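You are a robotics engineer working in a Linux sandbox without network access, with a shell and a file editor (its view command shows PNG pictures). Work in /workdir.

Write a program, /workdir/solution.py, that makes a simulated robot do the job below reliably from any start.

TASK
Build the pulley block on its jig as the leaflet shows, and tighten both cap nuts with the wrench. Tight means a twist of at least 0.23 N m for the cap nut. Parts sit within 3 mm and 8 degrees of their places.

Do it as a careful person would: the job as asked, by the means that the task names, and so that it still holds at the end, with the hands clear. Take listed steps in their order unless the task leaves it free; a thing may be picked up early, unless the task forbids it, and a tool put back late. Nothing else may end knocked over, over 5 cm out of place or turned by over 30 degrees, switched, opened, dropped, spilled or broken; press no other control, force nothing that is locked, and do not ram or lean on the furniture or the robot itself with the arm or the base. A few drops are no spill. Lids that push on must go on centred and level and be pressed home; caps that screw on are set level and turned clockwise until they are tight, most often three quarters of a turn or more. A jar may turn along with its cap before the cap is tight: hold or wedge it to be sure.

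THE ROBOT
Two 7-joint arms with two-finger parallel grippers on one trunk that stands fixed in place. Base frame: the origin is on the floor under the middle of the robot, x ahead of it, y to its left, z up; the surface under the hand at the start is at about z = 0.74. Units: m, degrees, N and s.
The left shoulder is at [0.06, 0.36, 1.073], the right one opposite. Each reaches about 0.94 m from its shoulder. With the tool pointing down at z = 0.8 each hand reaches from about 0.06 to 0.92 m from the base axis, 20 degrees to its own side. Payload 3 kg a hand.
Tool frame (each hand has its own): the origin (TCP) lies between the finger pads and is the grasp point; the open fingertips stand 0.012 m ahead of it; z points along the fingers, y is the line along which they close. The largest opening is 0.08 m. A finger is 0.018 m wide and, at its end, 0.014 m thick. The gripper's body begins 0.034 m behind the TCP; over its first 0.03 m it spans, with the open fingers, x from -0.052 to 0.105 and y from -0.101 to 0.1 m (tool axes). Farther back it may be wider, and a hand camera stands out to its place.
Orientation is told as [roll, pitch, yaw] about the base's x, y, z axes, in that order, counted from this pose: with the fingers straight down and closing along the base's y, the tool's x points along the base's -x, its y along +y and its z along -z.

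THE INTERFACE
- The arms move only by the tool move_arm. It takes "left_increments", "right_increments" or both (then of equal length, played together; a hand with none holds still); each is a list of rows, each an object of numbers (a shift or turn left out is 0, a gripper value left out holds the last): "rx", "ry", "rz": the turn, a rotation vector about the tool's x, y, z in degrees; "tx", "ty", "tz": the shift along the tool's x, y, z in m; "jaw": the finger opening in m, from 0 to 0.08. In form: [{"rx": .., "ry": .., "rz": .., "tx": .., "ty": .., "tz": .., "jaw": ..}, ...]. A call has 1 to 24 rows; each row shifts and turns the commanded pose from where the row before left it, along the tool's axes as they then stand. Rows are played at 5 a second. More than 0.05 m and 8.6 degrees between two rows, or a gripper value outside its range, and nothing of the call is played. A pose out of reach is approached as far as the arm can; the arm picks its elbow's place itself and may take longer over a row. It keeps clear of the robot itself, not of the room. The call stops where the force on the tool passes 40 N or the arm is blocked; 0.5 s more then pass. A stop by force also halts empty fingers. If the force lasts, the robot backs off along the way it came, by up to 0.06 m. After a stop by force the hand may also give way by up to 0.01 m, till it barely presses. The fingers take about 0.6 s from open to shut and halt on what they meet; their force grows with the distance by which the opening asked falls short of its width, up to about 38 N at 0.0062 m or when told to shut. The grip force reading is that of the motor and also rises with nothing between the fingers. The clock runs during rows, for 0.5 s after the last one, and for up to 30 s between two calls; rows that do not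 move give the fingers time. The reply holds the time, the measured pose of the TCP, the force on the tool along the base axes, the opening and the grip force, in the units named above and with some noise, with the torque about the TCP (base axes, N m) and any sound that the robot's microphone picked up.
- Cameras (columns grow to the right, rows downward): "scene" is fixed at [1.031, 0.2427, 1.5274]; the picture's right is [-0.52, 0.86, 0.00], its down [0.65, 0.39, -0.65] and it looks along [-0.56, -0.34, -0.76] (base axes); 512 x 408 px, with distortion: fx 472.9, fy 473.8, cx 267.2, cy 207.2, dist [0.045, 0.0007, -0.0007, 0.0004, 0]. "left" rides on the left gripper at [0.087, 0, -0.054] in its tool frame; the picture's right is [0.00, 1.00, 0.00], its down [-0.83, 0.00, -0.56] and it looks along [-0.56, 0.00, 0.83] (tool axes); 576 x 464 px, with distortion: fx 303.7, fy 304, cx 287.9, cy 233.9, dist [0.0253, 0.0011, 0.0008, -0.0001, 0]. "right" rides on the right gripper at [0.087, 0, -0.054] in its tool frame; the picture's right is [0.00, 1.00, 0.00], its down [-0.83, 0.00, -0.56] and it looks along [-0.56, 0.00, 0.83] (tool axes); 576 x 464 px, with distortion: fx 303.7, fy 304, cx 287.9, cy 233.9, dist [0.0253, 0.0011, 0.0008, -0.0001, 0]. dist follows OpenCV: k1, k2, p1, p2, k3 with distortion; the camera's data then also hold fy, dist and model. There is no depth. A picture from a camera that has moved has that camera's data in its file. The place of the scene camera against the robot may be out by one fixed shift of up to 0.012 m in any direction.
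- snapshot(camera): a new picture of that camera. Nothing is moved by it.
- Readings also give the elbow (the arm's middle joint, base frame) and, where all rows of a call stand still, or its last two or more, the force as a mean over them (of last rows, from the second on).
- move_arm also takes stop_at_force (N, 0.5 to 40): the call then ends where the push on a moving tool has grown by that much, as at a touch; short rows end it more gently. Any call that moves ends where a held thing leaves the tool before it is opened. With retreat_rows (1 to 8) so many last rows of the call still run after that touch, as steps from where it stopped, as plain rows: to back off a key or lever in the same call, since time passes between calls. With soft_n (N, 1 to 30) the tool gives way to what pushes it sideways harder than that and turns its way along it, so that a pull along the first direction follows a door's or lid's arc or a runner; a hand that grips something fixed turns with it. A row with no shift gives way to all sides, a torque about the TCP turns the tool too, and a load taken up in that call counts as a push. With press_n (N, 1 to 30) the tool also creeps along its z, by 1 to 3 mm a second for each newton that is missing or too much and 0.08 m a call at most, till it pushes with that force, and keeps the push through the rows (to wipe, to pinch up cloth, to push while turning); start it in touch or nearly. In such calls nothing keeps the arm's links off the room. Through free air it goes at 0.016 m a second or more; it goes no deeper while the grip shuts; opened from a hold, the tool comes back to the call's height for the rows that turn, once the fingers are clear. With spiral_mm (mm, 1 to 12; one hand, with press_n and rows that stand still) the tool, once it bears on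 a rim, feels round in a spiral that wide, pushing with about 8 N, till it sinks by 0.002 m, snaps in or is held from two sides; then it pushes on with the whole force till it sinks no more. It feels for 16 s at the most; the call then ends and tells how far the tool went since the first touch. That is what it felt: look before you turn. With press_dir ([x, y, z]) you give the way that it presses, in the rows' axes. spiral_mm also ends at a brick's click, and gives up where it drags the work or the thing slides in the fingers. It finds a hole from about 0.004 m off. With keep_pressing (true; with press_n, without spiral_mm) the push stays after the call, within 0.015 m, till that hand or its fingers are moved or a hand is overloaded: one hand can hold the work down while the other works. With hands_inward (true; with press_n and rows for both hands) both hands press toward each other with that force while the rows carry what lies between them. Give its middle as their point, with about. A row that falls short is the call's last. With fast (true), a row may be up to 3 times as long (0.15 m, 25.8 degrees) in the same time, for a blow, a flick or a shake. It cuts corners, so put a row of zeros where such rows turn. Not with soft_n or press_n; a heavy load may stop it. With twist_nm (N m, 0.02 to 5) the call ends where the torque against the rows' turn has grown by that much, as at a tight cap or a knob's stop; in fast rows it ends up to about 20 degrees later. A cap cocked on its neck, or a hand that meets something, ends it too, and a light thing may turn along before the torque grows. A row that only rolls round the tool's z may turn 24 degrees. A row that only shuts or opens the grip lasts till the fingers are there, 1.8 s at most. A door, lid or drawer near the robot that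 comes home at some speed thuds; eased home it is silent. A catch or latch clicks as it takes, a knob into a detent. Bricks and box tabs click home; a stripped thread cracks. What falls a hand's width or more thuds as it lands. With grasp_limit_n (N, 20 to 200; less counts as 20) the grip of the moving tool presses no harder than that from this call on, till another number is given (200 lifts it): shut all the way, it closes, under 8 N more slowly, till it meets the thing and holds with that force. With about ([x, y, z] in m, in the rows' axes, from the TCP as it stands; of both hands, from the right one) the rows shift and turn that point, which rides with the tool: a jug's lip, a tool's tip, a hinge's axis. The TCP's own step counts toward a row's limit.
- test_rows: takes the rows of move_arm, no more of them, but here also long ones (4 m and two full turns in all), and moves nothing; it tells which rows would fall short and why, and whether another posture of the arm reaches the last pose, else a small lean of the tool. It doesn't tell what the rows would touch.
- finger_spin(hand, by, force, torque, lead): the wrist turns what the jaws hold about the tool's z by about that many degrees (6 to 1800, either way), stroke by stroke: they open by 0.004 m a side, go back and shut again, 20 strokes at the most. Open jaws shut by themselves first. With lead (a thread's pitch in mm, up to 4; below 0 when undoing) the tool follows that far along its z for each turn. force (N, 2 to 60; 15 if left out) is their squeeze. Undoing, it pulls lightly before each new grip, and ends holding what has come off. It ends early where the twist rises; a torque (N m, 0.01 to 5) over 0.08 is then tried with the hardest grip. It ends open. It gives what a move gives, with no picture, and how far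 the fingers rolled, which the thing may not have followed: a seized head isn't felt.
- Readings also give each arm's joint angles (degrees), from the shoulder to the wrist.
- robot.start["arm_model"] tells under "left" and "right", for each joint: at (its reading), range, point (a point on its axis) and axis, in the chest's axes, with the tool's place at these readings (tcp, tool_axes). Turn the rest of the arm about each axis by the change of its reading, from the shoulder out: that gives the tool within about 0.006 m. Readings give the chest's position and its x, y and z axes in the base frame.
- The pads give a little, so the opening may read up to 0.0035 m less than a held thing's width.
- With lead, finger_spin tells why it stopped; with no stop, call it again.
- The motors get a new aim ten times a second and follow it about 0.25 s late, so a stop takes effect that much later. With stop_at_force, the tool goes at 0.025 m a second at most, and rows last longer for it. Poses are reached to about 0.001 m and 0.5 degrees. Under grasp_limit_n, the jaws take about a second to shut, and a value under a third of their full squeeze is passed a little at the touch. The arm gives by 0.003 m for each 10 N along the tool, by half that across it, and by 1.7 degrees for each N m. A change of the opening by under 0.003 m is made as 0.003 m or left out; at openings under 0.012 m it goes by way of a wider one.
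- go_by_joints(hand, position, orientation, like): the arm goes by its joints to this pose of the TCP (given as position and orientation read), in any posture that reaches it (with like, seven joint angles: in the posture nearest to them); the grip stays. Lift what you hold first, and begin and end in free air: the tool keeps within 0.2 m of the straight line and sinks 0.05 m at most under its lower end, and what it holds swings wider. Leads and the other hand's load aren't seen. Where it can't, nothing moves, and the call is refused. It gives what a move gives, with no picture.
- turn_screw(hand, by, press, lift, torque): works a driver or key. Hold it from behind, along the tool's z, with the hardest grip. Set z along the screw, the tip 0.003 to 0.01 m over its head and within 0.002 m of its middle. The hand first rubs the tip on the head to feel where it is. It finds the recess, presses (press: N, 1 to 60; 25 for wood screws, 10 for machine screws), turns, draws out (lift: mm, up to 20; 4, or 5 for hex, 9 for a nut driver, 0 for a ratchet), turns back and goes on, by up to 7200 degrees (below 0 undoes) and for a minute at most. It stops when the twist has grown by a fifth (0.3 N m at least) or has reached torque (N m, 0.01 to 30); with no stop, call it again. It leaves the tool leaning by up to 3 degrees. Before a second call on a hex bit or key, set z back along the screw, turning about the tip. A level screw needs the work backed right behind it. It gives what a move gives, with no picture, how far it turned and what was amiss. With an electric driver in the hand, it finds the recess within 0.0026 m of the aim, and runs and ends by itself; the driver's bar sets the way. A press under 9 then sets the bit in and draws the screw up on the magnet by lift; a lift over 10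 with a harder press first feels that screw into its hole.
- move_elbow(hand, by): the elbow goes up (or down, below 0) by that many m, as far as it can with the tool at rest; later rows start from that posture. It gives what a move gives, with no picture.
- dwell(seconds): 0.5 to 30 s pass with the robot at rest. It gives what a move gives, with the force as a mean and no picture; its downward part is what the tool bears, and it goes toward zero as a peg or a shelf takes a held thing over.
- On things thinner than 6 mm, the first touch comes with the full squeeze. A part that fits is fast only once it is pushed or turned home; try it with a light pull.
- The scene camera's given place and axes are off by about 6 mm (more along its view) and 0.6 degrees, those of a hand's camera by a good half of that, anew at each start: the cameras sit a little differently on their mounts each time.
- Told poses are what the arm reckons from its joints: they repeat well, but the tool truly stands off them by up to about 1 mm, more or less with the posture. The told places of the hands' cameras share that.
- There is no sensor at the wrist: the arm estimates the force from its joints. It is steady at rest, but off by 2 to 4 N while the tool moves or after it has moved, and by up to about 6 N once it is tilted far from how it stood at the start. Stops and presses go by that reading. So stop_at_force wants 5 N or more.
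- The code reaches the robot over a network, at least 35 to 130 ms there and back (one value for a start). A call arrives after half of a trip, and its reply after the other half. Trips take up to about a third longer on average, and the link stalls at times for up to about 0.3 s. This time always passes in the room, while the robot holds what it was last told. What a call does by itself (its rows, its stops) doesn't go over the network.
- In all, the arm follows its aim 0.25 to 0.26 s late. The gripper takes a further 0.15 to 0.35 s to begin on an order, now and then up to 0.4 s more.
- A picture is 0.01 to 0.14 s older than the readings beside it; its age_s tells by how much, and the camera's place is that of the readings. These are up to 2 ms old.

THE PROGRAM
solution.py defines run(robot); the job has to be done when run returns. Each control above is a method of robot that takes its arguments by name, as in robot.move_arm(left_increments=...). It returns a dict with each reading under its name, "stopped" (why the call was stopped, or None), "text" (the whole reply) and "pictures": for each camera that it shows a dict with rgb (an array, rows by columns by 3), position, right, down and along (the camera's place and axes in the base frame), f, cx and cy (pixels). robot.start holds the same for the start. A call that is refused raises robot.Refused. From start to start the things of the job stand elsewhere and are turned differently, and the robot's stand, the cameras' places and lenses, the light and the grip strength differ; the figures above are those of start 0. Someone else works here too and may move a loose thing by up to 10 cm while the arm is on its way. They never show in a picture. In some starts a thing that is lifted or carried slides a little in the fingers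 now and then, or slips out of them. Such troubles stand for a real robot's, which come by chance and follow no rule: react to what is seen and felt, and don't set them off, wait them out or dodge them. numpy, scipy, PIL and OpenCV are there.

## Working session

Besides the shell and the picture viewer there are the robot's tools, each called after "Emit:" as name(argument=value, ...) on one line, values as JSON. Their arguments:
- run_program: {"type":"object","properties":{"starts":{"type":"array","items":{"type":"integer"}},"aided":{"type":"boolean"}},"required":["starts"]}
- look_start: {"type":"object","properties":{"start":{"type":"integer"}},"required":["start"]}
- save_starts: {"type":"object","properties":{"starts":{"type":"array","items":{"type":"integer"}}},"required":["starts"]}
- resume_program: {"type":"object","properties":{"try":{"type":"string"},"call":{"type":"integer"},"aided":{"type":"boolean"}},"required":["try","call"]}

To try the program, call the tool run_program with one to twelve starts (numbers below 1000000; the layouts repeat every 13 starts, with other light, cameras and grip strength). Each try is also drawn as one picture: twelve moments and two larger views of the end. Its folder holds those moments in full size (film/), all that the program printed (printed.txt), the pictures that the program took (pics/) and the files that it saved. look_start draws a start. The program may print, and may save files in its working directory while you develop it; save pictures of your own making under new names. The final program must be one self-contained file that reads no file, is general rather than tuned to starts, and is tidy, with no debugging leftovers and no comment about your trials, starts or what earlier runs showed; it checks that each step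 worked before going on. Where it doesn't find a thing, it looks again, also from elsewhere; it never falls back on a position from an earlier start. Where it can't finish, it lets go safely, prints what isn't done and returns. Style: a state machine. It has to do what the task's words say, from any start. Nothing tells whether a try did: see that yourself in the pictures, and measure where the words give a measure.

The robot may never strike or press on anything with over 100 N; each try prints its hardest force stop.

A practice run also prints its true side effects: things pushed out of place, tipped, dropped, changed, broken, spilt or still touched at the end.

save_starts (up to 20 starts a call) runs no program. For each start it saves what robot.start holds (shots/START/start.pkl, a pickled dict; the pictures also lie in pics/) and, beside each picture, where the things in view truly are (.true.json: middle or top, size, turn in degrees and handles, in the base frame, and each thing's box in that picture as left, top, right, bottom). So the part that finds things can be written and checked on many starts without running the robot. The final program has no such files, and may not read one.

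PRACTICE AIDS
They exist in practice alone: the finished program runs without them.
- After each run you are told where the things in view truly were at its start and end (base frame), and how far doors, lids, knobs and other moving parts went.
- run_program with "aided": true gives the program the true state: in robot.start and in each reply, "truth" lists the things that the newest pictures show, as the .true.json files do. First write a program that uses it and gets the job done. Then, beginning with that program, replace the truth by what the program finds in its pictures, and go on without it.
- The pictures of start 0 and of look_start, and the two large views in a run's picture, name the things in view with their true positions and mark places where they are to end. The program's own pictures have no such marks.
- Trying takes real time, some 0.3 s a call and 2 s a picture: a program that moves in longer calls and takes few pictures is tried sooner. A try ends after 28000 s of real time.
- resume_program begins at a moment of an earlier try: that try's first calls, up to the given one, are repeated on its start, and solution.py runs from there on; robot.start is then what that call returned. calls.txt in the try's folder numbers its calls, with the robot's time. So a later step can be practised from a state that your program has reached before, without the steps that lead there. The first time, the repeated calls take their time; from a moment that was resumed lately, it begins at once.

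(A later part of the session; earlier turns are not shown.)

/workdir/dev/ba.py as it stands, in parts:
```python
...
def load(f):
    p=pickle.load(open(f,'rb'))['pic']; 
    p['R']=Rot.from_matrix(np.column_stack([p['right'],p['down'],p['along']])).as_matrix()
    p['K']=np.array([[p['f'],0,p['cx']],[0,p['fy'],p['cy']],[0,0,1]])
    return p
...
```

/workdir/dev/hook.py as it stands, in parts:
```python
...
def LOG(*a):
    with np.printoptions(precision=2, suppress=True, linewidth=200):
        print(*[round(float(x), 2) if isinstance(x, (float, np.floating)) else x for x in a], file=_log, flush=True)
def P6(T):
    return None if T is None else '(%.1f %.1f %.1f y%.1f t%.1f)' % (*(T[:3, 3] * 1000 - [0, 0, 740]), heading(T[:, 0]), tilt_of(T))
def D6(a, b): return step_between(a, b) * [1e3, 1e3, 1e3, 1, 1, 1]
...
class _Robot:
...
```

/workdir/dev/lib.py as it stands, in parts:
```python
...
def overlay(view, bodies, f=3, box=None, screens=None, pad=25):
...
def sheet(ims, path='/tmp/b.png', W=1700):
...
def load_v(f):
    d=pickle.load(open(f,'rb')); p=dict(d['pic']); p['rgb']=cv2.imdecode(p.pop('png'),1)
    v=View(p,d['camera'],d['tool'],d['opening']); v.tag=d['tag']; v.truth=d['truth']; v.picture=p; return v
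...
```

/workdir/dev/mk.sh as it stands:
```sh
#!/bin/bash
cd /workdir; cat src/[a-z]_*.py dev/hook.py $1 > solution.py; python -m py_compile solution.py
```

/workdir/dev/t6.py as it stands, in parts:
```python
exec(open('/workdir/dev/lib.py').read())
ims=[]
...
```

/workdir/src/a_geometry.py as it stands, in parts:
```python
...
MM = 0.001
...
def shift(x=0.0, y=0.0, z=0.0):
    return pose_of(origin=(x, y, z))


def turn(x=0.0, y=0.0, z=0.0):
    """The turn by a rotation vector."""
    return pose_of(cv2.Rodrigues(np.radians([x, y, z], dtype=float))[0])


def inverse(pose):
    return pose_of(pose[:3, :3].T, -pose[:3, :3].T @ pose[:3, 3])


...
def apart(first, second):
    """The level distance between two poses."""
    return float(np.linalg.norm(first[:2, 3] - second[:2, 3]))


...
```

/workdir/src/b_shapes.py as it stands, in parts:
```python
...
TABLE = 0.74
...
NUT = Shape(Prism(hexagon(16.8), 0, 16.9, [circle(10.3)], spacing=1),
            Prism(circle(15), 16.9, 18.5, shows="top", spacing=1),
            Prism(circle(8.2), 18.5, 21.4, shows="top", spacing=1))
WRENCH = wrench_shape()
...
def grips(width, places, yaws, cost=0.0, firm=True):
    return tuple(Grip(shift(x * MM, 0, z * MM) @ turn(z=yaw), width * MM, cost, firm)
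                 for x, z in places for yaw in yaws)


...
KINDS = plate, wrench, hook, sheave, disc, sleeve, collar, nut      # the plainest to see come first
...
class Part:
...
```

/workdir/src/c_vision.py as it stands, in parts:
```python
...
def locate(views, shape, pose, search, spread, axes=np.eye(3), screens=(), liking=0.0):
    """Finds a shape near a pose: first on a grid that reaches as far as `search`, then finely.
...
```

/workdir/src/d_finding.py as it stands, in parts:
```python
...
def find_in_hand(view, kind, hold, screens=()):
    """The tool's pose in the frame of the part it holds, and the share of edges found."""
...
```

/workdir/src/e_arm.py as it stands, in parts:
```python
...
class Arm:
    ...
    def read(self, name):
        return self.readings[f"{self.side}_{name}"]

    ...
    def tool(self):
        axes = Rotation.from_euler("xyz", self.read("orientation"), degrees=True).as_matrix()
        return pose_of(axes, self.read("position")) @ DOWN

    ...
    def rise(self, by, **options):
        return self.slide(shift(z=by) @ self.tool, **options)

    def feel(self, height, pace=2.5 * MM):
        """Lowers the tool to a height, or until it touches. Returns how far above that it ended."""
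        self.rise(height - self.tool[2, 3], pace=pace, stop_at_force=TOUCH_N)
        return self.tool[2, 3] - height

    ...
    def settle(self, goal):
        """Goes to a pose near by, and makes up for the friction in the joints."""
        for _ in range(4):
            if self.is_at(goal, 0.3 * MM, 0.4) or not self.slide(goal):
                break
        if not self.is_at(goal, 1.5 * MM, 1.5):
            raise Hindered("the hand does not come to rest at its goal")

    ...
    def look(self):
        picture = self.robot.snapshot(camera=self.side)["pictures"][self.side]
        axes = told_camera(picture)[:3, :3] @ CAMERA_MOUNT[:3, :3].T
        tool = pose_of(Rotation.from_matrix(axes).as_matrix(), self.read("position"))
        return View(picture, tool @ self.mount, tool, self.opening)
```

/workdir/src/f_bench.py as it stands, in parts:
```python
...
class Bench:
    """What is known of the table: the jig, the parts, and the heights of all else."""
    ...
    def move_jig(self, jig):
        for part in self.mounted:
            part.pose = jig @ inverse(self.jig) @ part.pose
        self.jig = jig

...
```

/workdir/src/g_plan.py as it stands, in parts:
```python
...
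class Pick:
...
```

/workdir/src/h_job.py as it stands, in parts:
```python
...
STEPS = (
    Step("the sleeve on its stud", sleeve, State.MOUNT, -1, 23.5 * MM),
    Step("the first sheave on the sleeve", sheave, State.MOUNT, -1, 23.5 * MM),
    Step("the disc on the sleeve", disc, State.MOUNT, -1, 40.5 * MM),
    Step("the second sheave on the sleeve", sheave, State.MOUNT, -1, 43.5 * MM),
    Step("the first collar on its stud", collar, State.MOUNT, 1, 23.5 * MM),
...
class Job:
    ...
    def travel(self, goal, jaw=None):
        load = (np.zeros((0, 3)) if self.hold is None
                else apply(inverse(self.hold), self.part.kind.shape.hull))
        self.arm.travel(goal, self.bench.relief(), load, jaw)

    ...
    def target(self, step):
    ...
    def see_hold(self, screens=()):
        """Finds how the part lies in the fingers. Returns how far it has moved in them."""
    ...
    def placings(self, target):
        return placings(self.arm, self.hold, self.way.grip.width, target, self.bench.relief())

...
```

```bash
cd /workdir; cut -c1-260 runs/015_start1/log.txt | awk 'NR<=52 || NR>150'; wc -l runs/015_start1/log.txt
```

```text
PREPARE  call 0 t0 v0
   cal [ 2.66 -5.57 10.8  -0.14  0.28 -0.09] (640.0 -130.3 0.0 y180.0 t0.0) 0.78
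   cal [-0.84 -1.94  1.65  0.19  0.08  0.15] (640.2 -130.3 0.0 y-180.0 t0.0) 0.79
SURVEY  call 24 t57 v9
   loose [('late', 340, 35), ('ench', 384, -189), ('hook', 416, -97), ('eave', 628, -55), ('eave', 749, 10), ('disc', 502, 0), ('eeve', 876, -52), ('llar', 675, -233), ('llar', 546, -226), (' nut', 547, 92), (' nut', 572, 44)]
INSPECT sleeve call 40 t86 v17
   seen v19 [('(875.4 -52.6 0.4 y0.0 t0.3)', 'true[0, 0, -1] y-159.0 t0')]
   plan ('right', '(873.1 -53.3 29.7 y15.0 t150.0)', np.float64(2.1), np.True_) 
PICK sleeve call 47 t122 v20
   refine v20 [ 0.39 -0.07 -0.01] [-0.02  0.06 -0.  ] sh 0.54 true[-1, 0, -1] y-159.0 t0
   feel short 0.57 (873.2 -53.4 29.8 y14.7 t150.0) [-1.5 -1.8 -1.1]
   hand v21 [ 0.03 -0.44 -0.01] mid [ 0.62 -0.2   0.14] sh 0.49 w 17.2 true[0, 0, -1] y-159.0 t0
MOUNT sleeve call 57 t137 v22
   hand v22 [ 0.04 -0.06  0.04] mid [-0.91 -0.04  0.71] sh 0.54 w 17.2 true[-1, 0, 1] y21.0 t1
      ! 63 move_arm {'stop_at_force': 6.5} stopped in row 24 (right hand): the force on the tool changed by as much as was asked; the commanded pose now lies on the row's line, as far along as the tool got
   feel short 7.75 (678.3 -129.6 61.7 y-165.3 t149.3) [ 4.1 -0.2 -0.9]
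      ! 64 move_arm {'press_n': 8, 'spiral_mm': 3, 'press_dir': [np.float64(-0.5105429179116056), np.float64(-0.003001444548732961), np.float64(0.8598470330825849)]} the right tool went since the first touch: [-0.0001, 0.0, 0.0] | stopped in row 3 (right hand)
   feel short 0.05 (678.3 -129.5 54.0 y-165.4 t149.1) [ 1.6 -1.1 -0.3]
   hand v23 [-0.   -0.52 -0.  ] mid [ 1.37  0.08 -1.05] sh 0.52 w 16.9 true[1, 0, 0] y20.0 t0
CHECK sleeve call 68 t164 v24
   stud v25 [ 0.37 -0.08  0.81 -0.26 -0.63 -0.  ] sh 0.67 true[0, 0, -1] y20.0 t0
INSPECT sheave call 72 t173 v26
   seen v28 [('(627.5 -54.8 0.0 y-0.0 t0.1)', 'true[0, 0, 0] y159.0 t0')]
   plan ('right', '(627.5 -54.8 21.5 y135.0 t180.0)', np.float64(1.3), np.True_) 
PICK sheave call 79 t189 v29
   refine v29 [ 0.1  -0.06  0.05] [-0.08 -0.1   0.  ] sh 0.81 true[-1, 0, 0] y159.0 t0
   feel short 0.77 (627.4 -54.6 21.8 y135.1 t180.0) [0.6 0.8 0.4]
   hand v30 [ 0.04 -0.21  0.01] mid [-0.14 -0.1  -0.01] sh 0.78 w 54.6 true[-1, 0, 0] y159.0 t0
MOUNT sheave call 88 t206 v31
   hand v31 [0.08 0.05 0.08] mid [0.02 0.01 0.06] sh 0.64 w 54.3 true[0, 0, 0] y-23.0 t1
      ! 96 move_arm {'stop_at_force': 6.5} stopped in row 24 (right hand): the force on the tool changed by as much as was asked; the commanded pose now lies on the row's line, as far along as the tool got
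   feel short -0.16 (676.6 -130.6 46.0 y-45.4 t179.6) [0.  1.3 0.7]
   hand v32 [-0.09 -0.19  0.09] mid [-0.01  0.05 -0.01] sh 0.79 w 54.3 true[-1, -1, 0] y-24.0 t0
CHECK sheave call 99 t229 v33
   stud v34 [-0.4   0.36  0.49 -0.05  0.33  0.  ] sh 0.65 true[-1, 0, 0] y-24.0 t0
INSPECT disc call 103 t239 v35
   seen v37 [('(502.1 0.6 6.8 y-0.2 t14.1)', 'true[0, 0, 0] y175.0 t14')]
   plan ('right', '(502.1 -1.0 15.4 y-90.2 t165.0)', np.float64(2.0), np.True_) 
PICK disc call 110 t256 v38
   refine v38 [-0.11 -0.86  0.65] [ 1.43  0.3  -0.11] sh 0.68 true[0, 1, -1] y175.0 t14
   feel short 0.68 (502.6 -1.1 15.6 y-90.1 t164.9) [-2.3 -0.5  0.8]
   hand v39 [-0.99 -0.25 -0.05] mid [-0.05 -0.01  0.45] sh 0.72 w 55.6 true[-1, -1, 0] y175.0 t14
MOUNT disc call 120 t272 v40
   hand v40 [-0.3   0.02 -0.08] mid [-0.   -0.05 -0.01] sh 0.68 w 55.6 true[-1, 0, 1] y40.0 t0
   feel short 0.36 (677.0 -130.9 54.1 y134.9 t179.2) [-0.2 -0.8  0.8]
   hand v41 [-0.05  0.11 -0.05] mid [ 0.05 -0.    0.01] sh 0.71 w 55.6 true[-1, 1, 1] y40.0 t0
CHECK disc call 131 t293 v42
   stud v43 [-0.14  0.51 -0.23 -0.11 -0.2   0.  ] sh 0.71 true[-1, 1, 0] y40.0 t0
INSPECT sheave call 135 t302 v44
   seen v46 [('(748.8 9.5 0.0 y0.0 t0.1)', 'true[0, 1, 0] y-25.0 t0')]
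   plan ('right', '(748.8 9.5 16.0 y-0.0 t180.0)', np.float64(0.2), np.True_) 
PICK sheave call 142 t318 v47
      ! 398 finger_spin {'hand': 'right', 'by': 1200, 'force': 15, 'torque': 0.05, 'lead': 1.5} fingers rolled: 412.0 | strokes: 9
      ! 399 finger_spin {'hand': 'right', 'by': 1200, 'force': 15, 'torque': 0.05, 'lead': 1.5} fingers rolled: 841.0 | strokes: 7
      ! 400 finger_spin {'hand': 'right', 'by': 1200, 'force': 15, 'torque': 0.05, 'lead': 1.5} fingers rolled: 703.0 | strokes: 8
      ! 401 finger_spin {'hand': 'right', 'by': 1200, 'force': 15, 'torque': 0.05, 'lead': 1.5} fingers rolled: 9.0 | strokes: 2 | stopped: the twist at the wrist rose to the torque asked for
   stud v122 [ 0.06 -0.03  0.16 -0.72  0.81 -3.44] sh 0.5 true[0, 0, 1] y146.0 t0
INSPECT cap nut call 406 t1102 v123
   seen v125 [('(552.3 101.5 8.4 y-31.0 t89.9)', 'true[0, 0, 0] y-121.0 t90'), ('(546.0 95.7 0.0 y153.7 t0.1)', 'true[1, -4, -3] y-121.0 t90')]
   plan ('left', '(545.3 89.9 16.3 y59.0 t135.0)', np.float64(3.7), np.True_) 
PICK cap nut call 416 t1126 v126
   refine v126 [-0.11 -0.11  0.07] [-0.03  0.1   0.02] sh 0.59 true[0, 0, 0] y-121.0 t90
   feel short -0.15 (545.7 90.0 15.7 y59.3 t134.9) [0.  3.1 0.6]
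   hand v127 [ 0.04  0.18 -0.22] mid [ 0.71  0.04 -0.5 ] sh 0.61 w 18.7 true[0, 0, -1] y155.0 t90
MOUNT cap nut call 426 t1150 v128
   hand v128 [0.09 0.09 0.1 ] mid [ 0.12 -0.01 -0.06] sh 0.68 w 18.7 true[0, -1, 0] y90.0 t0
      ! 434 move_arm {'stop_at_force': 6.5} stopped in row 4 (left hand): the force on the tool changed by as much as was asked; the commanded pose now lies on the row's line, as far along as the tool got
   feel short 5.53 (605.1 -124.6 92.5 y90.3 t134.9) [-0.7  1.  -0.3]
      ! 435 move_arm {'press_n': 8, 'spiral_mm': 3, 'press_dir': [np.float64(0.7083398377245289), np.float64(5.551115123125783e-17), np.float64(0.7058715706786811)]} the left tool went since the first touch: [-0.001, 0.002, -0.0056] | stopped in row 3 (left ha
   feel short -0.07 (604.0 -122.5 86.9 y89.9 t134.7) [-1.1 -0.6  0.2]
   hand v129 [0.67 0.1  1.12] mid [ 0.24  0.29 -0.11] sh 0.63 w 18.7 true[0, -1, 0] y86.0 t0
CHECK cap nut call 439 t1174 v130
   stud v131 [-0.21 -0.22 -0.49 -1.61  0.57 -3.64] sh 0.48 true[0, 0, 0] y86.0 t0
SPIN cap nut call 443 t1183 v132
   feel short -0.31 (603.7 -130.3 87.2 y90.2 t179.8) [-0.1  0.1 -0.2]
      ! 448 finger_spin {'hand': 'left', 'by': 1200, 'force': 15, 'torque': 0.05, 'lead': 1.5} fingers rolled: 340.0 | strokes: 11
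      ! 449 finger_spin {'hand': 'left', 'by': 1200, 'force': 15, 'torque': 0.05, 'lead': 1.5} fingers rolled: 900.0 | strokes: 6
      ! 450 finger_spin {'hand': 'left', 'by': 1200, 'force': 15, 'torque': 0.05, 'lead': 1.5} fingers rolled: 721.0 | strokes: 7
      ! 451 finger_spin {'hand': 'left', 'by': 1200, 'force': 15, 'torque': 0.05, 'lead': 1.5} fingers rolled: 136.0 | strokes: 3 | stopped: the twist at the wrist rose to the torque asked for
   stud v133 [ 0.17  0.27 -0.86  1.4  -0.84 22.34] sh 0.51 true[0, 0, 1] y111.0 t0
INSPECT wrench call 456 t1432 v134
   seen v136 [('(478.1 -190.5 14.7 y179.4 t0.3)', 'true[1, -1, 0] y-180.0 t2')]
   plan ('left', '(406.2 -189.7 19.4 y-0.6 t180.0)', np.float64(1.2), np.True_) 
PICK wrench call 463 t1448 v137
   refine v137 [ 0.26 -0.14  1.09] [ 0.06  0.34 -0.66] sh 0.55 true[0, -1, -1] y-180.0 t2
   feel short 1.14 (406.1 -190.3 20.0 y-0.5 t179.8) [ 1.  -0.8  0.6]
   hand v138 [ 0.03 -0.47  0.59] mid [ 0.34 -0.59 -0.81] sh 0.61 w 16.9 true[1, -2, -1] y-180.0 t2
FIT wrench call 473 t1469 v139
   hand v139 [ 0.   -0.03  0.11] mid [-0.   -0.23 -0.02] sh 0.5 w 16.9 true[1, -1, -2] y-157.0 t2
   feel short -0.4 (537.6 -158.4 77.0 y23.2 t179.7) [ 1.3 -1.8  0.3]
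   hand v140 [ 1.25  9.37 -0.23] mid [-0.01  0.03  2.78] sh 0.57 w 16.9 true[1, -2, -1] y-156.0 t10
FIT wrench call 479 t1481 v141
   hand v141 [-0.16  0.19  0.04] mid [ 0.07 -0.03  0.21] sh 0.62 w 16.9 true[1, -1, -1] y-156.0 t0
   feel short 0.44 (538.5 -158.5 77.2 y22.9 t170.5) [ 0.5 -2.7  1.6]
   hand v142 [ 0.17 10.74  0.02] mid [ 2.2  -0.04  4.76] sh 0.37 w 16.9 true[0, -2, 2] y-156.0 t9
FIT wrench call 488 t1495 v143
   hand v143 [-0.05 -0.22 -0.2 ] mid [-0.15  0.32 -0.33] sh 0.45 w 16.9 true[-1, -2, 2] y-156.0 t2
   feel short 1.48 (538.6 -158.0 79.0 y22.3 t160.3) [ 2.7 -0.2  1.5]
   hand v144 [-0.06 -0.06  0.1 ] mid [-0.01 -0.1   0.02] sh 0.12 w 16.9 true[0, -2, -1] y-156.0 t7
TIGHTEN wrench call 496 t1507 v145
   hand v145 [-0.99  2.6   0.13] mid [-11.15   0.04  -0.01] sh 0.45 w 16.9 true[8, -6, -4] y156.0 t5
FIT wrench call 519 t1536 v146
   hand v146 [-0.3  -0.17  0.26] mid [-0.15 -0.2  -0.24] sh 0.48 w 16.9 true[-10, 2, -4] y-2.0 t3
   feel short 0.43 (737.1 -133.3 72.5 y177.0 t157.7) [ 4.2 -0.3  3.3]
   hand v147 [ 0.04 -0.18 -0.01] mid [-0.29 -0.02 -0.17] sh 0.1 w 17.2 true[-11, 3, -9] y-2.0 t20
TIGHTEN wrench call 528 t1554 v148
   hand v148 [-0.79 -3.77 -0.18] mid [10.05  0.61  1.35] sh 0.2 w 17.2 true[0, 2, -4] y-59.0 t20
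FIT wrench call 553 t1586 v149
   hand v149 [-0.05 -0.17 -0.13] mid [-0.13  0.17 -0.17] sh 0.15 w 17.2 true[-2, 2, -5] y0.0 t24
   feel short 0.31 (746.1 -130.7 78.7 y179.3 t161.7) [ 2.3 -0.5 -0.6]
   hand v150 [-0.38 -0.08  0.18] mid [ 0.13  0.15 -0.25] sh 0.17 w 17.2 true[-3, 1, -5] y0.0 t24
TIGHTEN wrench call 561 t1600 v151
   hand v151 [ 0.08  0.01 -0.12] mid [ 0.01 -0.04  0.02] sh 0.17 w 17.2 true[0, 2, -5] y-57.0 t24
FIT wrench call 586 t1632 v152
   hand v152 [ 0.04  0.41 -0.38] mid [1.73 0.6  2.41] sh 0.23 w 17.2 true[-2, 1, -2] y2.0 t24
FIT wrench call 588 t1636 v153
   hand v153 [ 0.02  0.01 -0.16] mid [-0.1   0.07 -0.09] sh 0.24 w 17.2 true[-1, 1, -2] y2.0 t24
   feel short -0.59 (747.5 -128.6 80.2 y-178.8 t161.2) [0.5 0.5 0.3]
   hand v154 [-0.01  0.05  0.04] mid [-0.08  0.11  0.01] sh 0.23 w 17.2 true[-1, 1, -2] y2.0 t24
TIGHTEN wrench call 596 t1648 v155
   hand v155 [ 0.02 -0.03 -0.14] mid [-0.03  0.09  0.04] sh 0.21 w 17.2 true[-1, 2, -2] y-56.0 t24
FIT wrench call 621 t1681 v156
   hand v156 [ 0.03  0.02 -0.02] mid [ 0.19 -0.11  0.15] sh 0.22 w 17.2 true[-2, 0, -2] y4.0 t23
   feel short 0.82 (746.9 -126.1 81.8 y-176.5 t161.1) [1.4 2.3 0. ]
   hand v157 [-0.81 -0.61 -0.08] mid [-8.16  0.16  1.22] sh 0.32 w 17.2 true[-10, -1, -4] y4.0 t23
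FIT wrench call 629 t1696 v158
   hand v158 [-0.04 -0.24 -0.03] mid [-0.29 -0.01 -0.32] sh 0.2 w 17.2 true[-10, 0, -4] y3.0 t24
   feel short 0.11 (738.9 -125.2 79.7 y-176.6 t161.9) [0.  1.3 0.5]
   hand v159 [-0.15 -0.15 -0.2 ] mid [-0.35  0.28  0.07] sh 0.26 w 17.2 true[-10, 0, -4] y3.0 t24
TIGHTEN wrench call 637 t1707 v160
      ! 638 move_arm {} stopped in row 3 (left hand): the held thing left the tool; the commanded pose is now the measured one
   EXC Hindered('the wrench has left the fingers') 
RECOVER wrench call 639 t1712 v160
SURVEY wrench call 641 t1716 v160
   loose []
SURVEY wrench call 657 t1743 v168
   loose []
SURVEY wrench call 673 t1779 v176
   loose []
SURVEY wrench call 689 t1814 v184
   loose []
SURVEY wrench call 705 t1848 v192
   loose []
SURVEY wrench call 721 t1884 v200
   loose [('ench', 986, -124)]
INSPECT wrench call 737 t1919 v208
   seen v210 []
SURVEY wrench call 745 t1943 v211
   loose []
SURVEY wrench call 761 t1976 v219
   loose []
FINISH wrench call 778 t2013 v227
      ! 781 move_elbow {'hand': 'right', 'by': 0.1501577367282727} right hand out of reach, approached as far as the arm can: row 1
251 runs/015_start1/log.txt
```

```bash
cd /workdir; sed -i 's/ | stopped.*commanded pose now lies.*//' runs/015_start1/log.txt; cut -c1-170 runs/015_start1/log.txt | awk 'NR>52 && NR<=150' | grep -v -E "^(INSPECT|CHECK|MOUNT)|plan|seen|refine"; cat > dev/sv.py <<'E'
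exec(open('/workdir/dev/lib.py').read())
KN={k.name:k for k in KINDS}
def lv(run,n):
    f=glob.glob('/workdir/runs/%s*/v%03d.pkl'%(run,n))[0]; v=load_v(f); v.d=pickle.load(open(f,'rb')); return v
if __name__=='__main__':
    run=sys.argv[1]; ims=[]
    for n in sys.argv[2:]:
        v=lv(run,int(n)); im=v.rgb.astype(np.uint8)[::-1,::-1].copy(); cv2.putText(im,n+' '+v.tag,(5,20),0,0.6,(0,255,0),2); ims.append(im)
    sheet(ims,W=576*min(3,len(ims)))
E
python dev/sv.py 015 139 140 142 145 147 159
```

```text
   feel short 0.16 (748.8 8.6 15.7 y-0.1 t179.9) [-0.2 -0.1  0.5]
   hand v48 [-0.05 -0.09  0.01] mid [-0.12 -0.08  0.24] sh 0.73 w 54.6 true[0, 0, 0] y-24.0 t0
   hand v49 [ 0.01 -0.15 -0.05] mid [-0.24  0.    0.11] sh 0.64 w 54.6 true[-1, 0, 1] y156.0 t0
   feel short 0.58 (676.1 -130.7 60.1 y179.7 t179.7) [-1.6  0.   0.1]
   hand v50 [-0.06 -0.19 -0.08] mid [-0.    0.03 -0.03] sh 0.58 w 54.6 true[0, 0, 1] y155.0 t0
   stud v52 [ 0.14  0.36  0.16  0.2   0.28 -0.  ] sh 0.71 true[0, 0, 0] y155.0 t0
PICK collar call 174 t380 v56
   feel short -0.53 (674.0 -231.0 15.0 y-60.2 t157.2) [-1.7 -0.1  0.6]
   hand v57 [-0.11 -0.13 -0.2 ] mid [ 0.1  -0.03  0.63] sh 0.43 w 21.1 true[0, 0, 0] y-40.0 t0
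   hand v58 [-0.03 -0.13 -0.06] mid [-1.85 -0.02  0.95] sh 0.56 w 21.1 true[0, 1, 2] y155.0 t0
   feel short 1.42 (605.0 -131.6 44.9 y134.5 t157.0) [ 4.5 -2.3  2. ]
   hand v59 [-0.03 -0.14 -0.08] mid [ 1.47  0.01 -0.68] sh 0.35 w 21.1 true[0, 0, 1] y155.0 t1
   stud v61 [ 0.25 -0.47  0.33 -1.02 -0.33  0.  ] sh 0.71 true[0, 0, 0] y160.0 t0
PICK hook call 203 t439 v65
   feel short 0.8 (451.2 -87.8 13.8 y-163.4 t179.6) [-1.5  0.2 -0.6]
   hand v66 [-0.12 -0.48  0.33] mid [-0.06  0.09  0.44] sh 0.5 w 26.5 true[-2, 0, 0] y-163.0 t1
   hand v67 [ 0.06 -0.49  0.08] mid [-0.17  0.08  0.5 ] sh 0.52 w 26.5 true[-2, 1, 1] y-179.0 t1
   feel short 0.81 (604.9 -130.4 49.2 y179.8 t178.7) [-0.2  1.  -0.8]
   hand v68 [-0.18 -0.19  0.16] mid [ 0.11 -0.14 -0.12] sh 0.43 w 26.5 true[-2, 0, 0] y-180.0 t1
   stud v70 [-0.67  0.11  0.55  0.9   3.56 -0.33] sh 0.67 true[-2, 0, 1] y-179.0 t4
PICK collar call 235 t506 v74
   feel short -0.43 (544.8 -226.3 15.4 y119.7 t179.6) [-0.8  0.5 -0.3]
   hand v75 [ 0.09  0.18 -0.  ] mid [-1.11 -0.08  0.15] sh 0.49 w 20.3 true[-1, 1, 1] y81.0 t0
      ! 247 move_arm {} stopped in row 12 (right hand): the held thing left the tool; the commanded pose is now the measured one
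   EXC Hindered('stopped in row 12 (right hand): the held thing left the tool; the commanded pose is now the measured one') 
RECOVER collar call 247 t529 v76
SURVEY collar call 249 t533 v76
   loose [('late', 340, 35), (' nut', 549, 96), (' nut', 572, 44)]
SURVEY collar call 266 t563 v84
   loose [('late', 340, 35), ('ench', 385, -189), ('llar', 598, -234), (' nut', 572, 44), (' nut', 547, 92)]
PICK collar call 289 t638 v95
   feel short 0.3 (598.0 -233.5 13.3 y105.3 t179.8) [ 1.3 -0.8  0. ]
   hand v96 [-0.02  0.63  0.03] mid [-1.85 -0.07  1.5 ] sh 0.61 w 20.3 true[0, 3, 2] y-36.0 t180
   hand v97 [0.01 0.34 0.03] mid [-0.35  0.02  0.27] sh 0.51 w 20.3 true[0, -3, 2] y144.0 t179
      ! 308 move_arm {'stop_at_force': 6.5} stopped in row 6 (right hand): the force on the tool changed by as much as was asked; the commanded pose now lies on the row's
   feel short 28.12 (604.6 -131.6 91.5 y-74.3 t179.0) [-1.5  0.  -0.7]
      ! 309 move_arm {'press_n': 8, 'spiral_mm': 3, 'press_dir': [np.float64(0.01745240643728351), np.float64(-0.0034901197721058427), np.float64(0.999841603742075)]} the
   feel short 0.12 (604.7 -130.2 63.5 y-74.4 t179.1) [-2.2 -0.7  0.8]
   hand v98 [0.12 0.29 0.01] mid [-0.39  0.32  0.07] sh 0.5 w 20.3 true[0, -3, 2] y144.0 t179
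   stud v100 [ 0.22 -0.44  1.06 -1.55  0.55  0.  ] sh 0.56 true[0, 0, 1] y143.0 t176
PICK cheek plate call 323 t707 v104
   feel short 0.87 (340.3 35.1 16.9 y180.0 t180.0) [-1.2  0.7  0. ]
   hand v105 [-0.02 -0.15  0.02] mid [-0.32 -0.06 -0.1 ] sh 0.82 w 57.7 true[-1, 0, 1] y180.0 t0
   hand v106 [-0.03  0.15 -0.02] mid [ 0.03 -0.02 -0.03] sh 0.78 w 57.7 true[0, 0, 0] y0.0 t0
   feel short 1.06 (640.1 -129.6 69.3 y-0.2 t179.6) [0.6 0.9 0.5]
   hand v107 [-0.01 -0.04 -0.  ] mid [-0.01 -0.   -0.  ] sh 0.76 w 57.7 true[0, -1, 0] y0.0 t0
   stud v109 [-0.03 -0.59  0.87 -0.35 -1.21 -0.24] sh 0.75 true[0, 0, 0] y0.0 t1
PICK cap nut call 357 t776 v113
   feel short 0.3 (569.6 43.9 16.3 y3.6 t142.4) [-1.2  0.1  1.9]
   hand v114 [-0.08  0.01 -0.17] mid [ 1.37 -0.13 -1.16] sh 0.58 w 18.7 true[-1, 0, -2] y94.0 t90
   hand v115 [-0.01 -0.07  0.12] mid [ 0.66 -0.05 -0.49] sh 0.6 w 18.7 true[-1, 1, 1] y-45.0 t0
   feel short -0.21 (680.8 -135.1 87.2 y-45.4 t127.7) [ 1.3 -3.9 -1.8]
   hand v116 [-0.56 -0.07 -0.65] mid [ 0.28 -0.32 -0.32] sh 0.57 w 18.7 true[-2, 1, 0] y-41.0 t0
   stud v118 [-0.08  0.11 -1.07  0.48  0.68  4.57] sh 0.46 true[0, 0, 1] y-41.0 t0
SPIN cap nut call 382 t824 v119
   feel short -0.63 (676.3 -130.1 86.3 y-120.4 t179.6) [-1.   0.4 -0.5]
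      ! 389 finger_spin {'hand': 'right', 'by': 1200, 'force': 15, 'torque': 0.05, 'lead': 1.5} fingers rolled: 16.0 | strokes: 2 | stopped: the twist at the wrist rose t
   stud v120 [ -0.07  -0.02   8.24  -1.11   0.69 -15.74] sh 0.47 true[0, 0, 1] y-46.0 t0
SPIN cap nut call 394 t859 v121
   feel short -0.14 (676.0 -130.2 87.1 y-120.0 t179.7) [-0.2  0.3  1.5]
```

View /tmp/b.png

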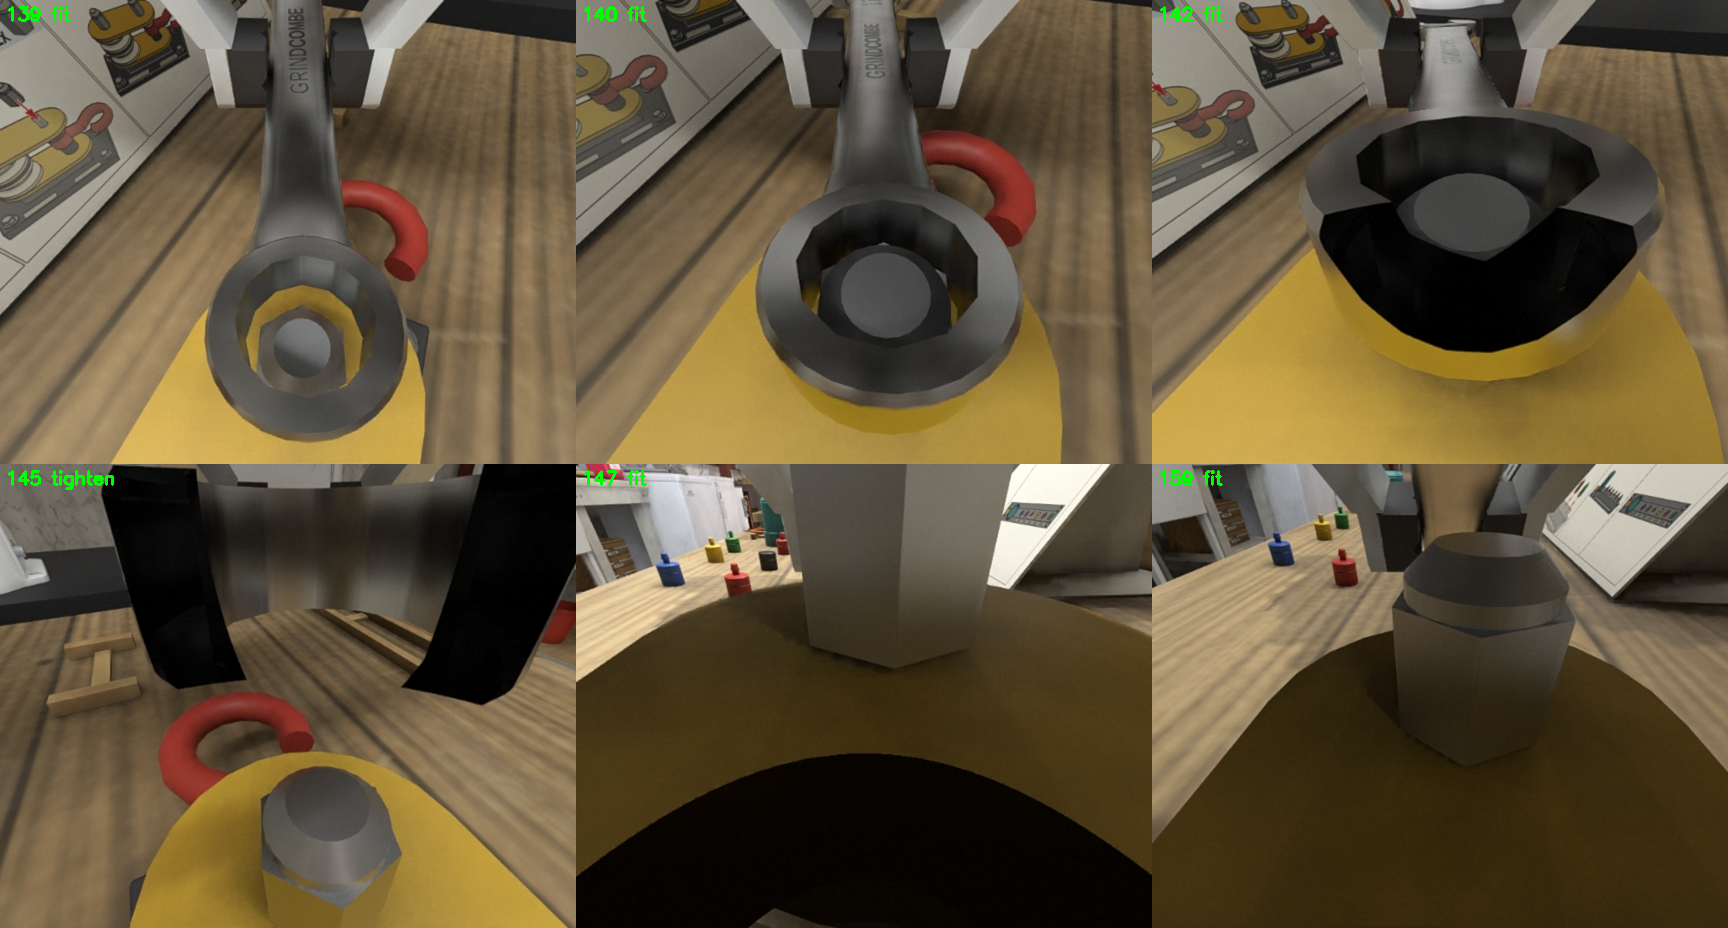

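```bash
cd /workdir; cat > /tmp/a.py <<'E'
exec(open('/workdir/dev/sv.py').read().split("if __name__")[0])
ims=[]
for n in (139,141):
    v=lv('015',n); d=v.d; hold,sh=find_in_hand(v,wrench,d['hold']); W=v.tool@inverse(hold); N=d['mounted'][-1][1]
    print(P6(W),P6(N),P6(v.camera),P6(d['jig']))
    N2,s=locate([v],NUT,N,[3*MM,3*MM,0,0,0,10],[2*MM,2*MM,0.3*MM,0,0,3],screens=[(WRENCH,W)]); print(P6(N2),s)
    ims.append(overlay(v,[(WRENCH,W),(NUT,N)],f=3,box=(150,0,430,270),screens=[]))
sheet(ims,W=1700)
E
python /tmp/a.py
```

```text
(604.2 -130.3 97.1 y-157.9 t0.2) (603.9 -130.6 63.6 y-157.7 t1.6) (617.6 -126.9 144.0 y-66.9 t145.6) (640.0 -130.3 0.0 y180.0 t0.0)
(601.0 -128.6 63.7 y-161.6 t1.6) 0.1576486324491172
(603.7 -131.1 96.2 y-157.8 t0.0) (603.9 -130.6 63.6 y-157.7 t1.6) (623.0 -124.9 127.7 y-66.8 t136.1) (640.0 -130.3 0.0 y180.0 t0.0)
(603.8 -132.4 63.6 y-168.1 t1.6) 0.250010688231413
```

View /tmp/b.png

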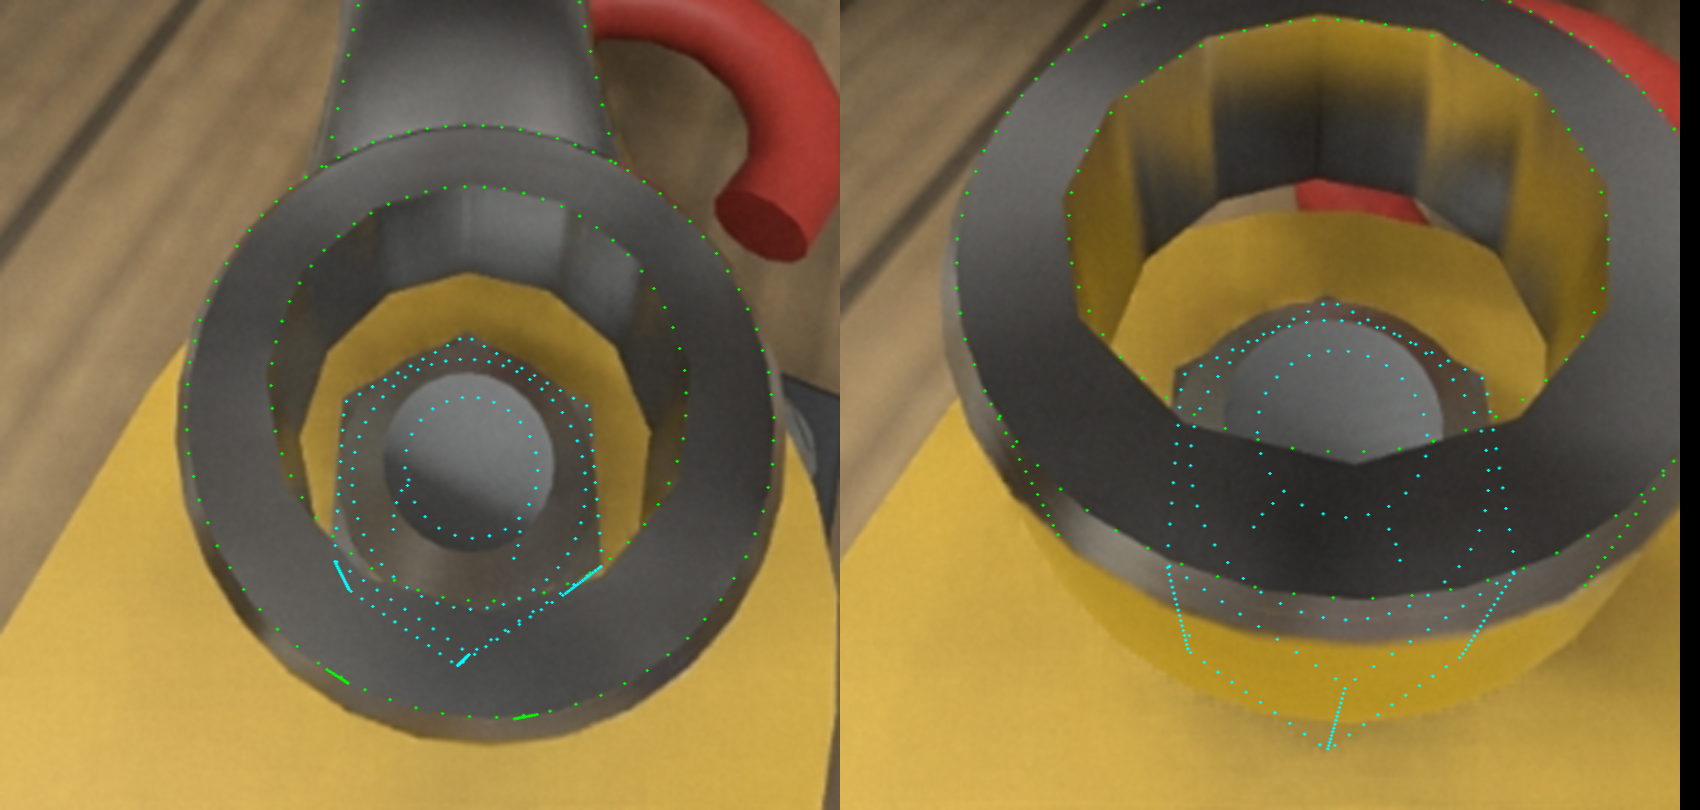

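```bash
cd /workdir; ls runs/015_start1/c0*.pkl | tail -4; cat > dev/res.py <<'E'


import glob as _glob
_KN = {k.name: k for k in KINDS}
def restore(robot, run, c, v=None):
    """A Job as it was at the CHOOSE at call c; with v, holding what view v holds."""
    d = _glob.glob('/workdir/runs/%s*' % run)[0]; s = _pk.load(open(d + '/c%04d.pkl' % c, 'rb'))
    st = robot.start
    if 'arm_model' not in st: st['arm_model'] = _pk.load(open('/workdir/shots/0/start.pkl', 'rb'))['arm_model']
    j = Job(_Robot(robot)); _job[0] = j
    b = j.bench = Bench(s['jig'], s['leaflet']); b.top, b.ground, b.rails = s['top'], s['ground'], s['light']
    b.loose = [Part(_KN[n], p) for n, p in s['parts']]; b.mounted = [Part(_KN[n], p) for n, p in s['mounted']]
    for a, (side, mount, jig) in zip(j.arms, s['arms']):
        a.mount, a.jig = mount, jig
        if side == s['arm']: j.arm = a
    j.steps = list(STEPS[len(STEPS) - s['steps']:]); j.nuts = {k: b.mounted[i] for k, i in s['nuts'].items()}; j.wrench_home = s['home']; j.surveys = 1
    if v is not None:
        w = _pk.load(open(d + '/v%03d.pkl' % v, 'rb')); kind = _KN[w['part'][0]]
        j.arm = min(j.arms, key=lambda a: -np.linalg.norm(a.tool[:3, 3] - a.home[:3, 3])); b.move_jig(j.arm.jig)
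        j.part = min((p for p in b.loose if p.kind is kind), key=lambda p: apart(p.pose, w['part'][1])); b.loose.remove(j.part); j.part.pose = w['part'][1]
        j.hold = w['hold']; j.way = Pick(j.arm, j.arm.tool, kind.grips[0], True, 0)
        if kind is wrench and j.wrench_home is None: j.wrench_home = j.part.pose
    return j
E
cat > dev/x1.py <<'E'
def run(robot):
    j = restore(robot, '015', 456, 139); arm = j.arm; step = j.steps[0]
    _, ring, _ = j.placings(j.target(step))[0]
    j.travel(shift(z=24 * MM) @ ring @ j.hold); j.see_hold()
    def attempt(dx, dy, dyaw, depths):
        R = ring @ shift(dx * MM, dy * MM) @ turn(z=dyaw)
        arm.settle(shift(z=15 * MM) @ R @ j.hold); j.see_hold(); arm.settle(shift(z=15 * MM) @ R @ j.hold); h0 = j.hold; out = []
        for z in depths:
            arm.feel(TABLE + z * MM + (R @ h0)[2, 3] - R[2, 3], 1.5 * MM)
            v = arm.look(); j.hold, _ = find_in_hand(v, wrench, j.hold)
            W = locate([v], WRENCH, v.tool @ inverse(j.hold), 0, [MM, MM, MM, 1, 3, 1], v.tool[:3, :3])[0]; j.hold = inverse(W) @ v.tool
            out.append((z, D6(R, W)[:3].round(1).tolist(), round(D6(h0, j.hold)[4], 1)))
            if abs(D6(h0, j.hold)[4]) > 1.5: break
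        LOG('TRY', dx, dy, dyaw, out)
        arm.rise((shift(z=18 * MM) @ R @ j.hold)[2, 3] - arm.tool[2, 3], pace=3 * MM)
    attempt(0, 0, 0, (86, 84, 82, 80, 77, 74))
    for a in ((0.7, 0, 0), (-0.7, 0, 0), (0, 0.7, 0), (0, -0.7, 0), (0, 0, 6), (0, 0, -6)):
        attempt(*a, (84, 81, 78))
E
bash dev/mk.sh "dev/res.py dev/x1.py"
```

```text
runs/015_start1/c0721.pkl
runs/015_start1/c0737.pkl
runs/015_start1/c0761.pkl
runs/015_start1/c0778.pkl
```

Emit:
resume_program(try="015_start1", call=473, aided=true)

```text
start 1: the program ran to its end; ended at 1568 s after 78 calls; force stops 0; side effects: pb wrench is still touched; picture: runs/016_start1/film.png
truly, at the start (base frame, m): long axle sleeve middle [0.875, -0.053, 0.758], turned -159.0 degrees; nylon sheave middle [0.749, 0.01, 0.748], turned -25.0 degrees; short collar middle [0.545, -0.227, 0.746], turned 81.0 degrees; nylon sheave middle [0.627, -0.055, 0.748], turned 159.0 degrees; short collar middle [0.675, -0.233, 0.746], turned -40.0 degrees; divider disc middle [0.502, 0.0, 0.748], turned 175.0 degrees; cheek plate middle [0.34, 0.035, 0.752], turned 180.0 degrees; lifting hook middle [0.414, -0.098, 0.747], turned -162.0 degrees; cap nut middle [0.547, 0.092, 0.748], turned -121.0 degrees; cap nut middle [0.572, 0.044, 0.748], turned -176.0 degrees; leaflet middle [0.506, -0.37, 0.873], turned -177.0 degrees; wrench middle [0.385, -0.19, 0.755], turned -180.0 degrees
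truly, at the end (base frame, m): nylon sheave middle [0.676, -0.131, 0.792], turned 155.0 degrees; nylon sheave middle [0.676, -0.131, 0.772], turned -24.0 degrees; short collar middle [0.604, -0.13, 0.77], turned 160.0 degrees; divider disc middle [0.676, -0.13, 0.782], turned 40.0 degrees; cheek plate middle [0.64, -0.13, 0.803], turned 0.0 degrees; lifting hook middle [0.566, -0.128, 0.782], turned -179.0 degrees; cap nut middle [0.604, -0.13, 0.815], turned 112.0 degrees; cap nut middle [0.676, -0.13, 0.816], turned 146.0 degrees; wrench middle [0.515, -0.158, 0.83], turned -162.0 degrees; leaflet middle [0.506, -0.37, 0.873], turned -177.0 degrees; red dripper middle [0.92, -0.03, 0.754], turned 180.0 degrees; ignition lead boot middle [0.565, -0.563, 0.747], turned 180.0 degrees; ignition lead boot middle [0.625, -0.563, 0.747], turned 180.0 degrees
```

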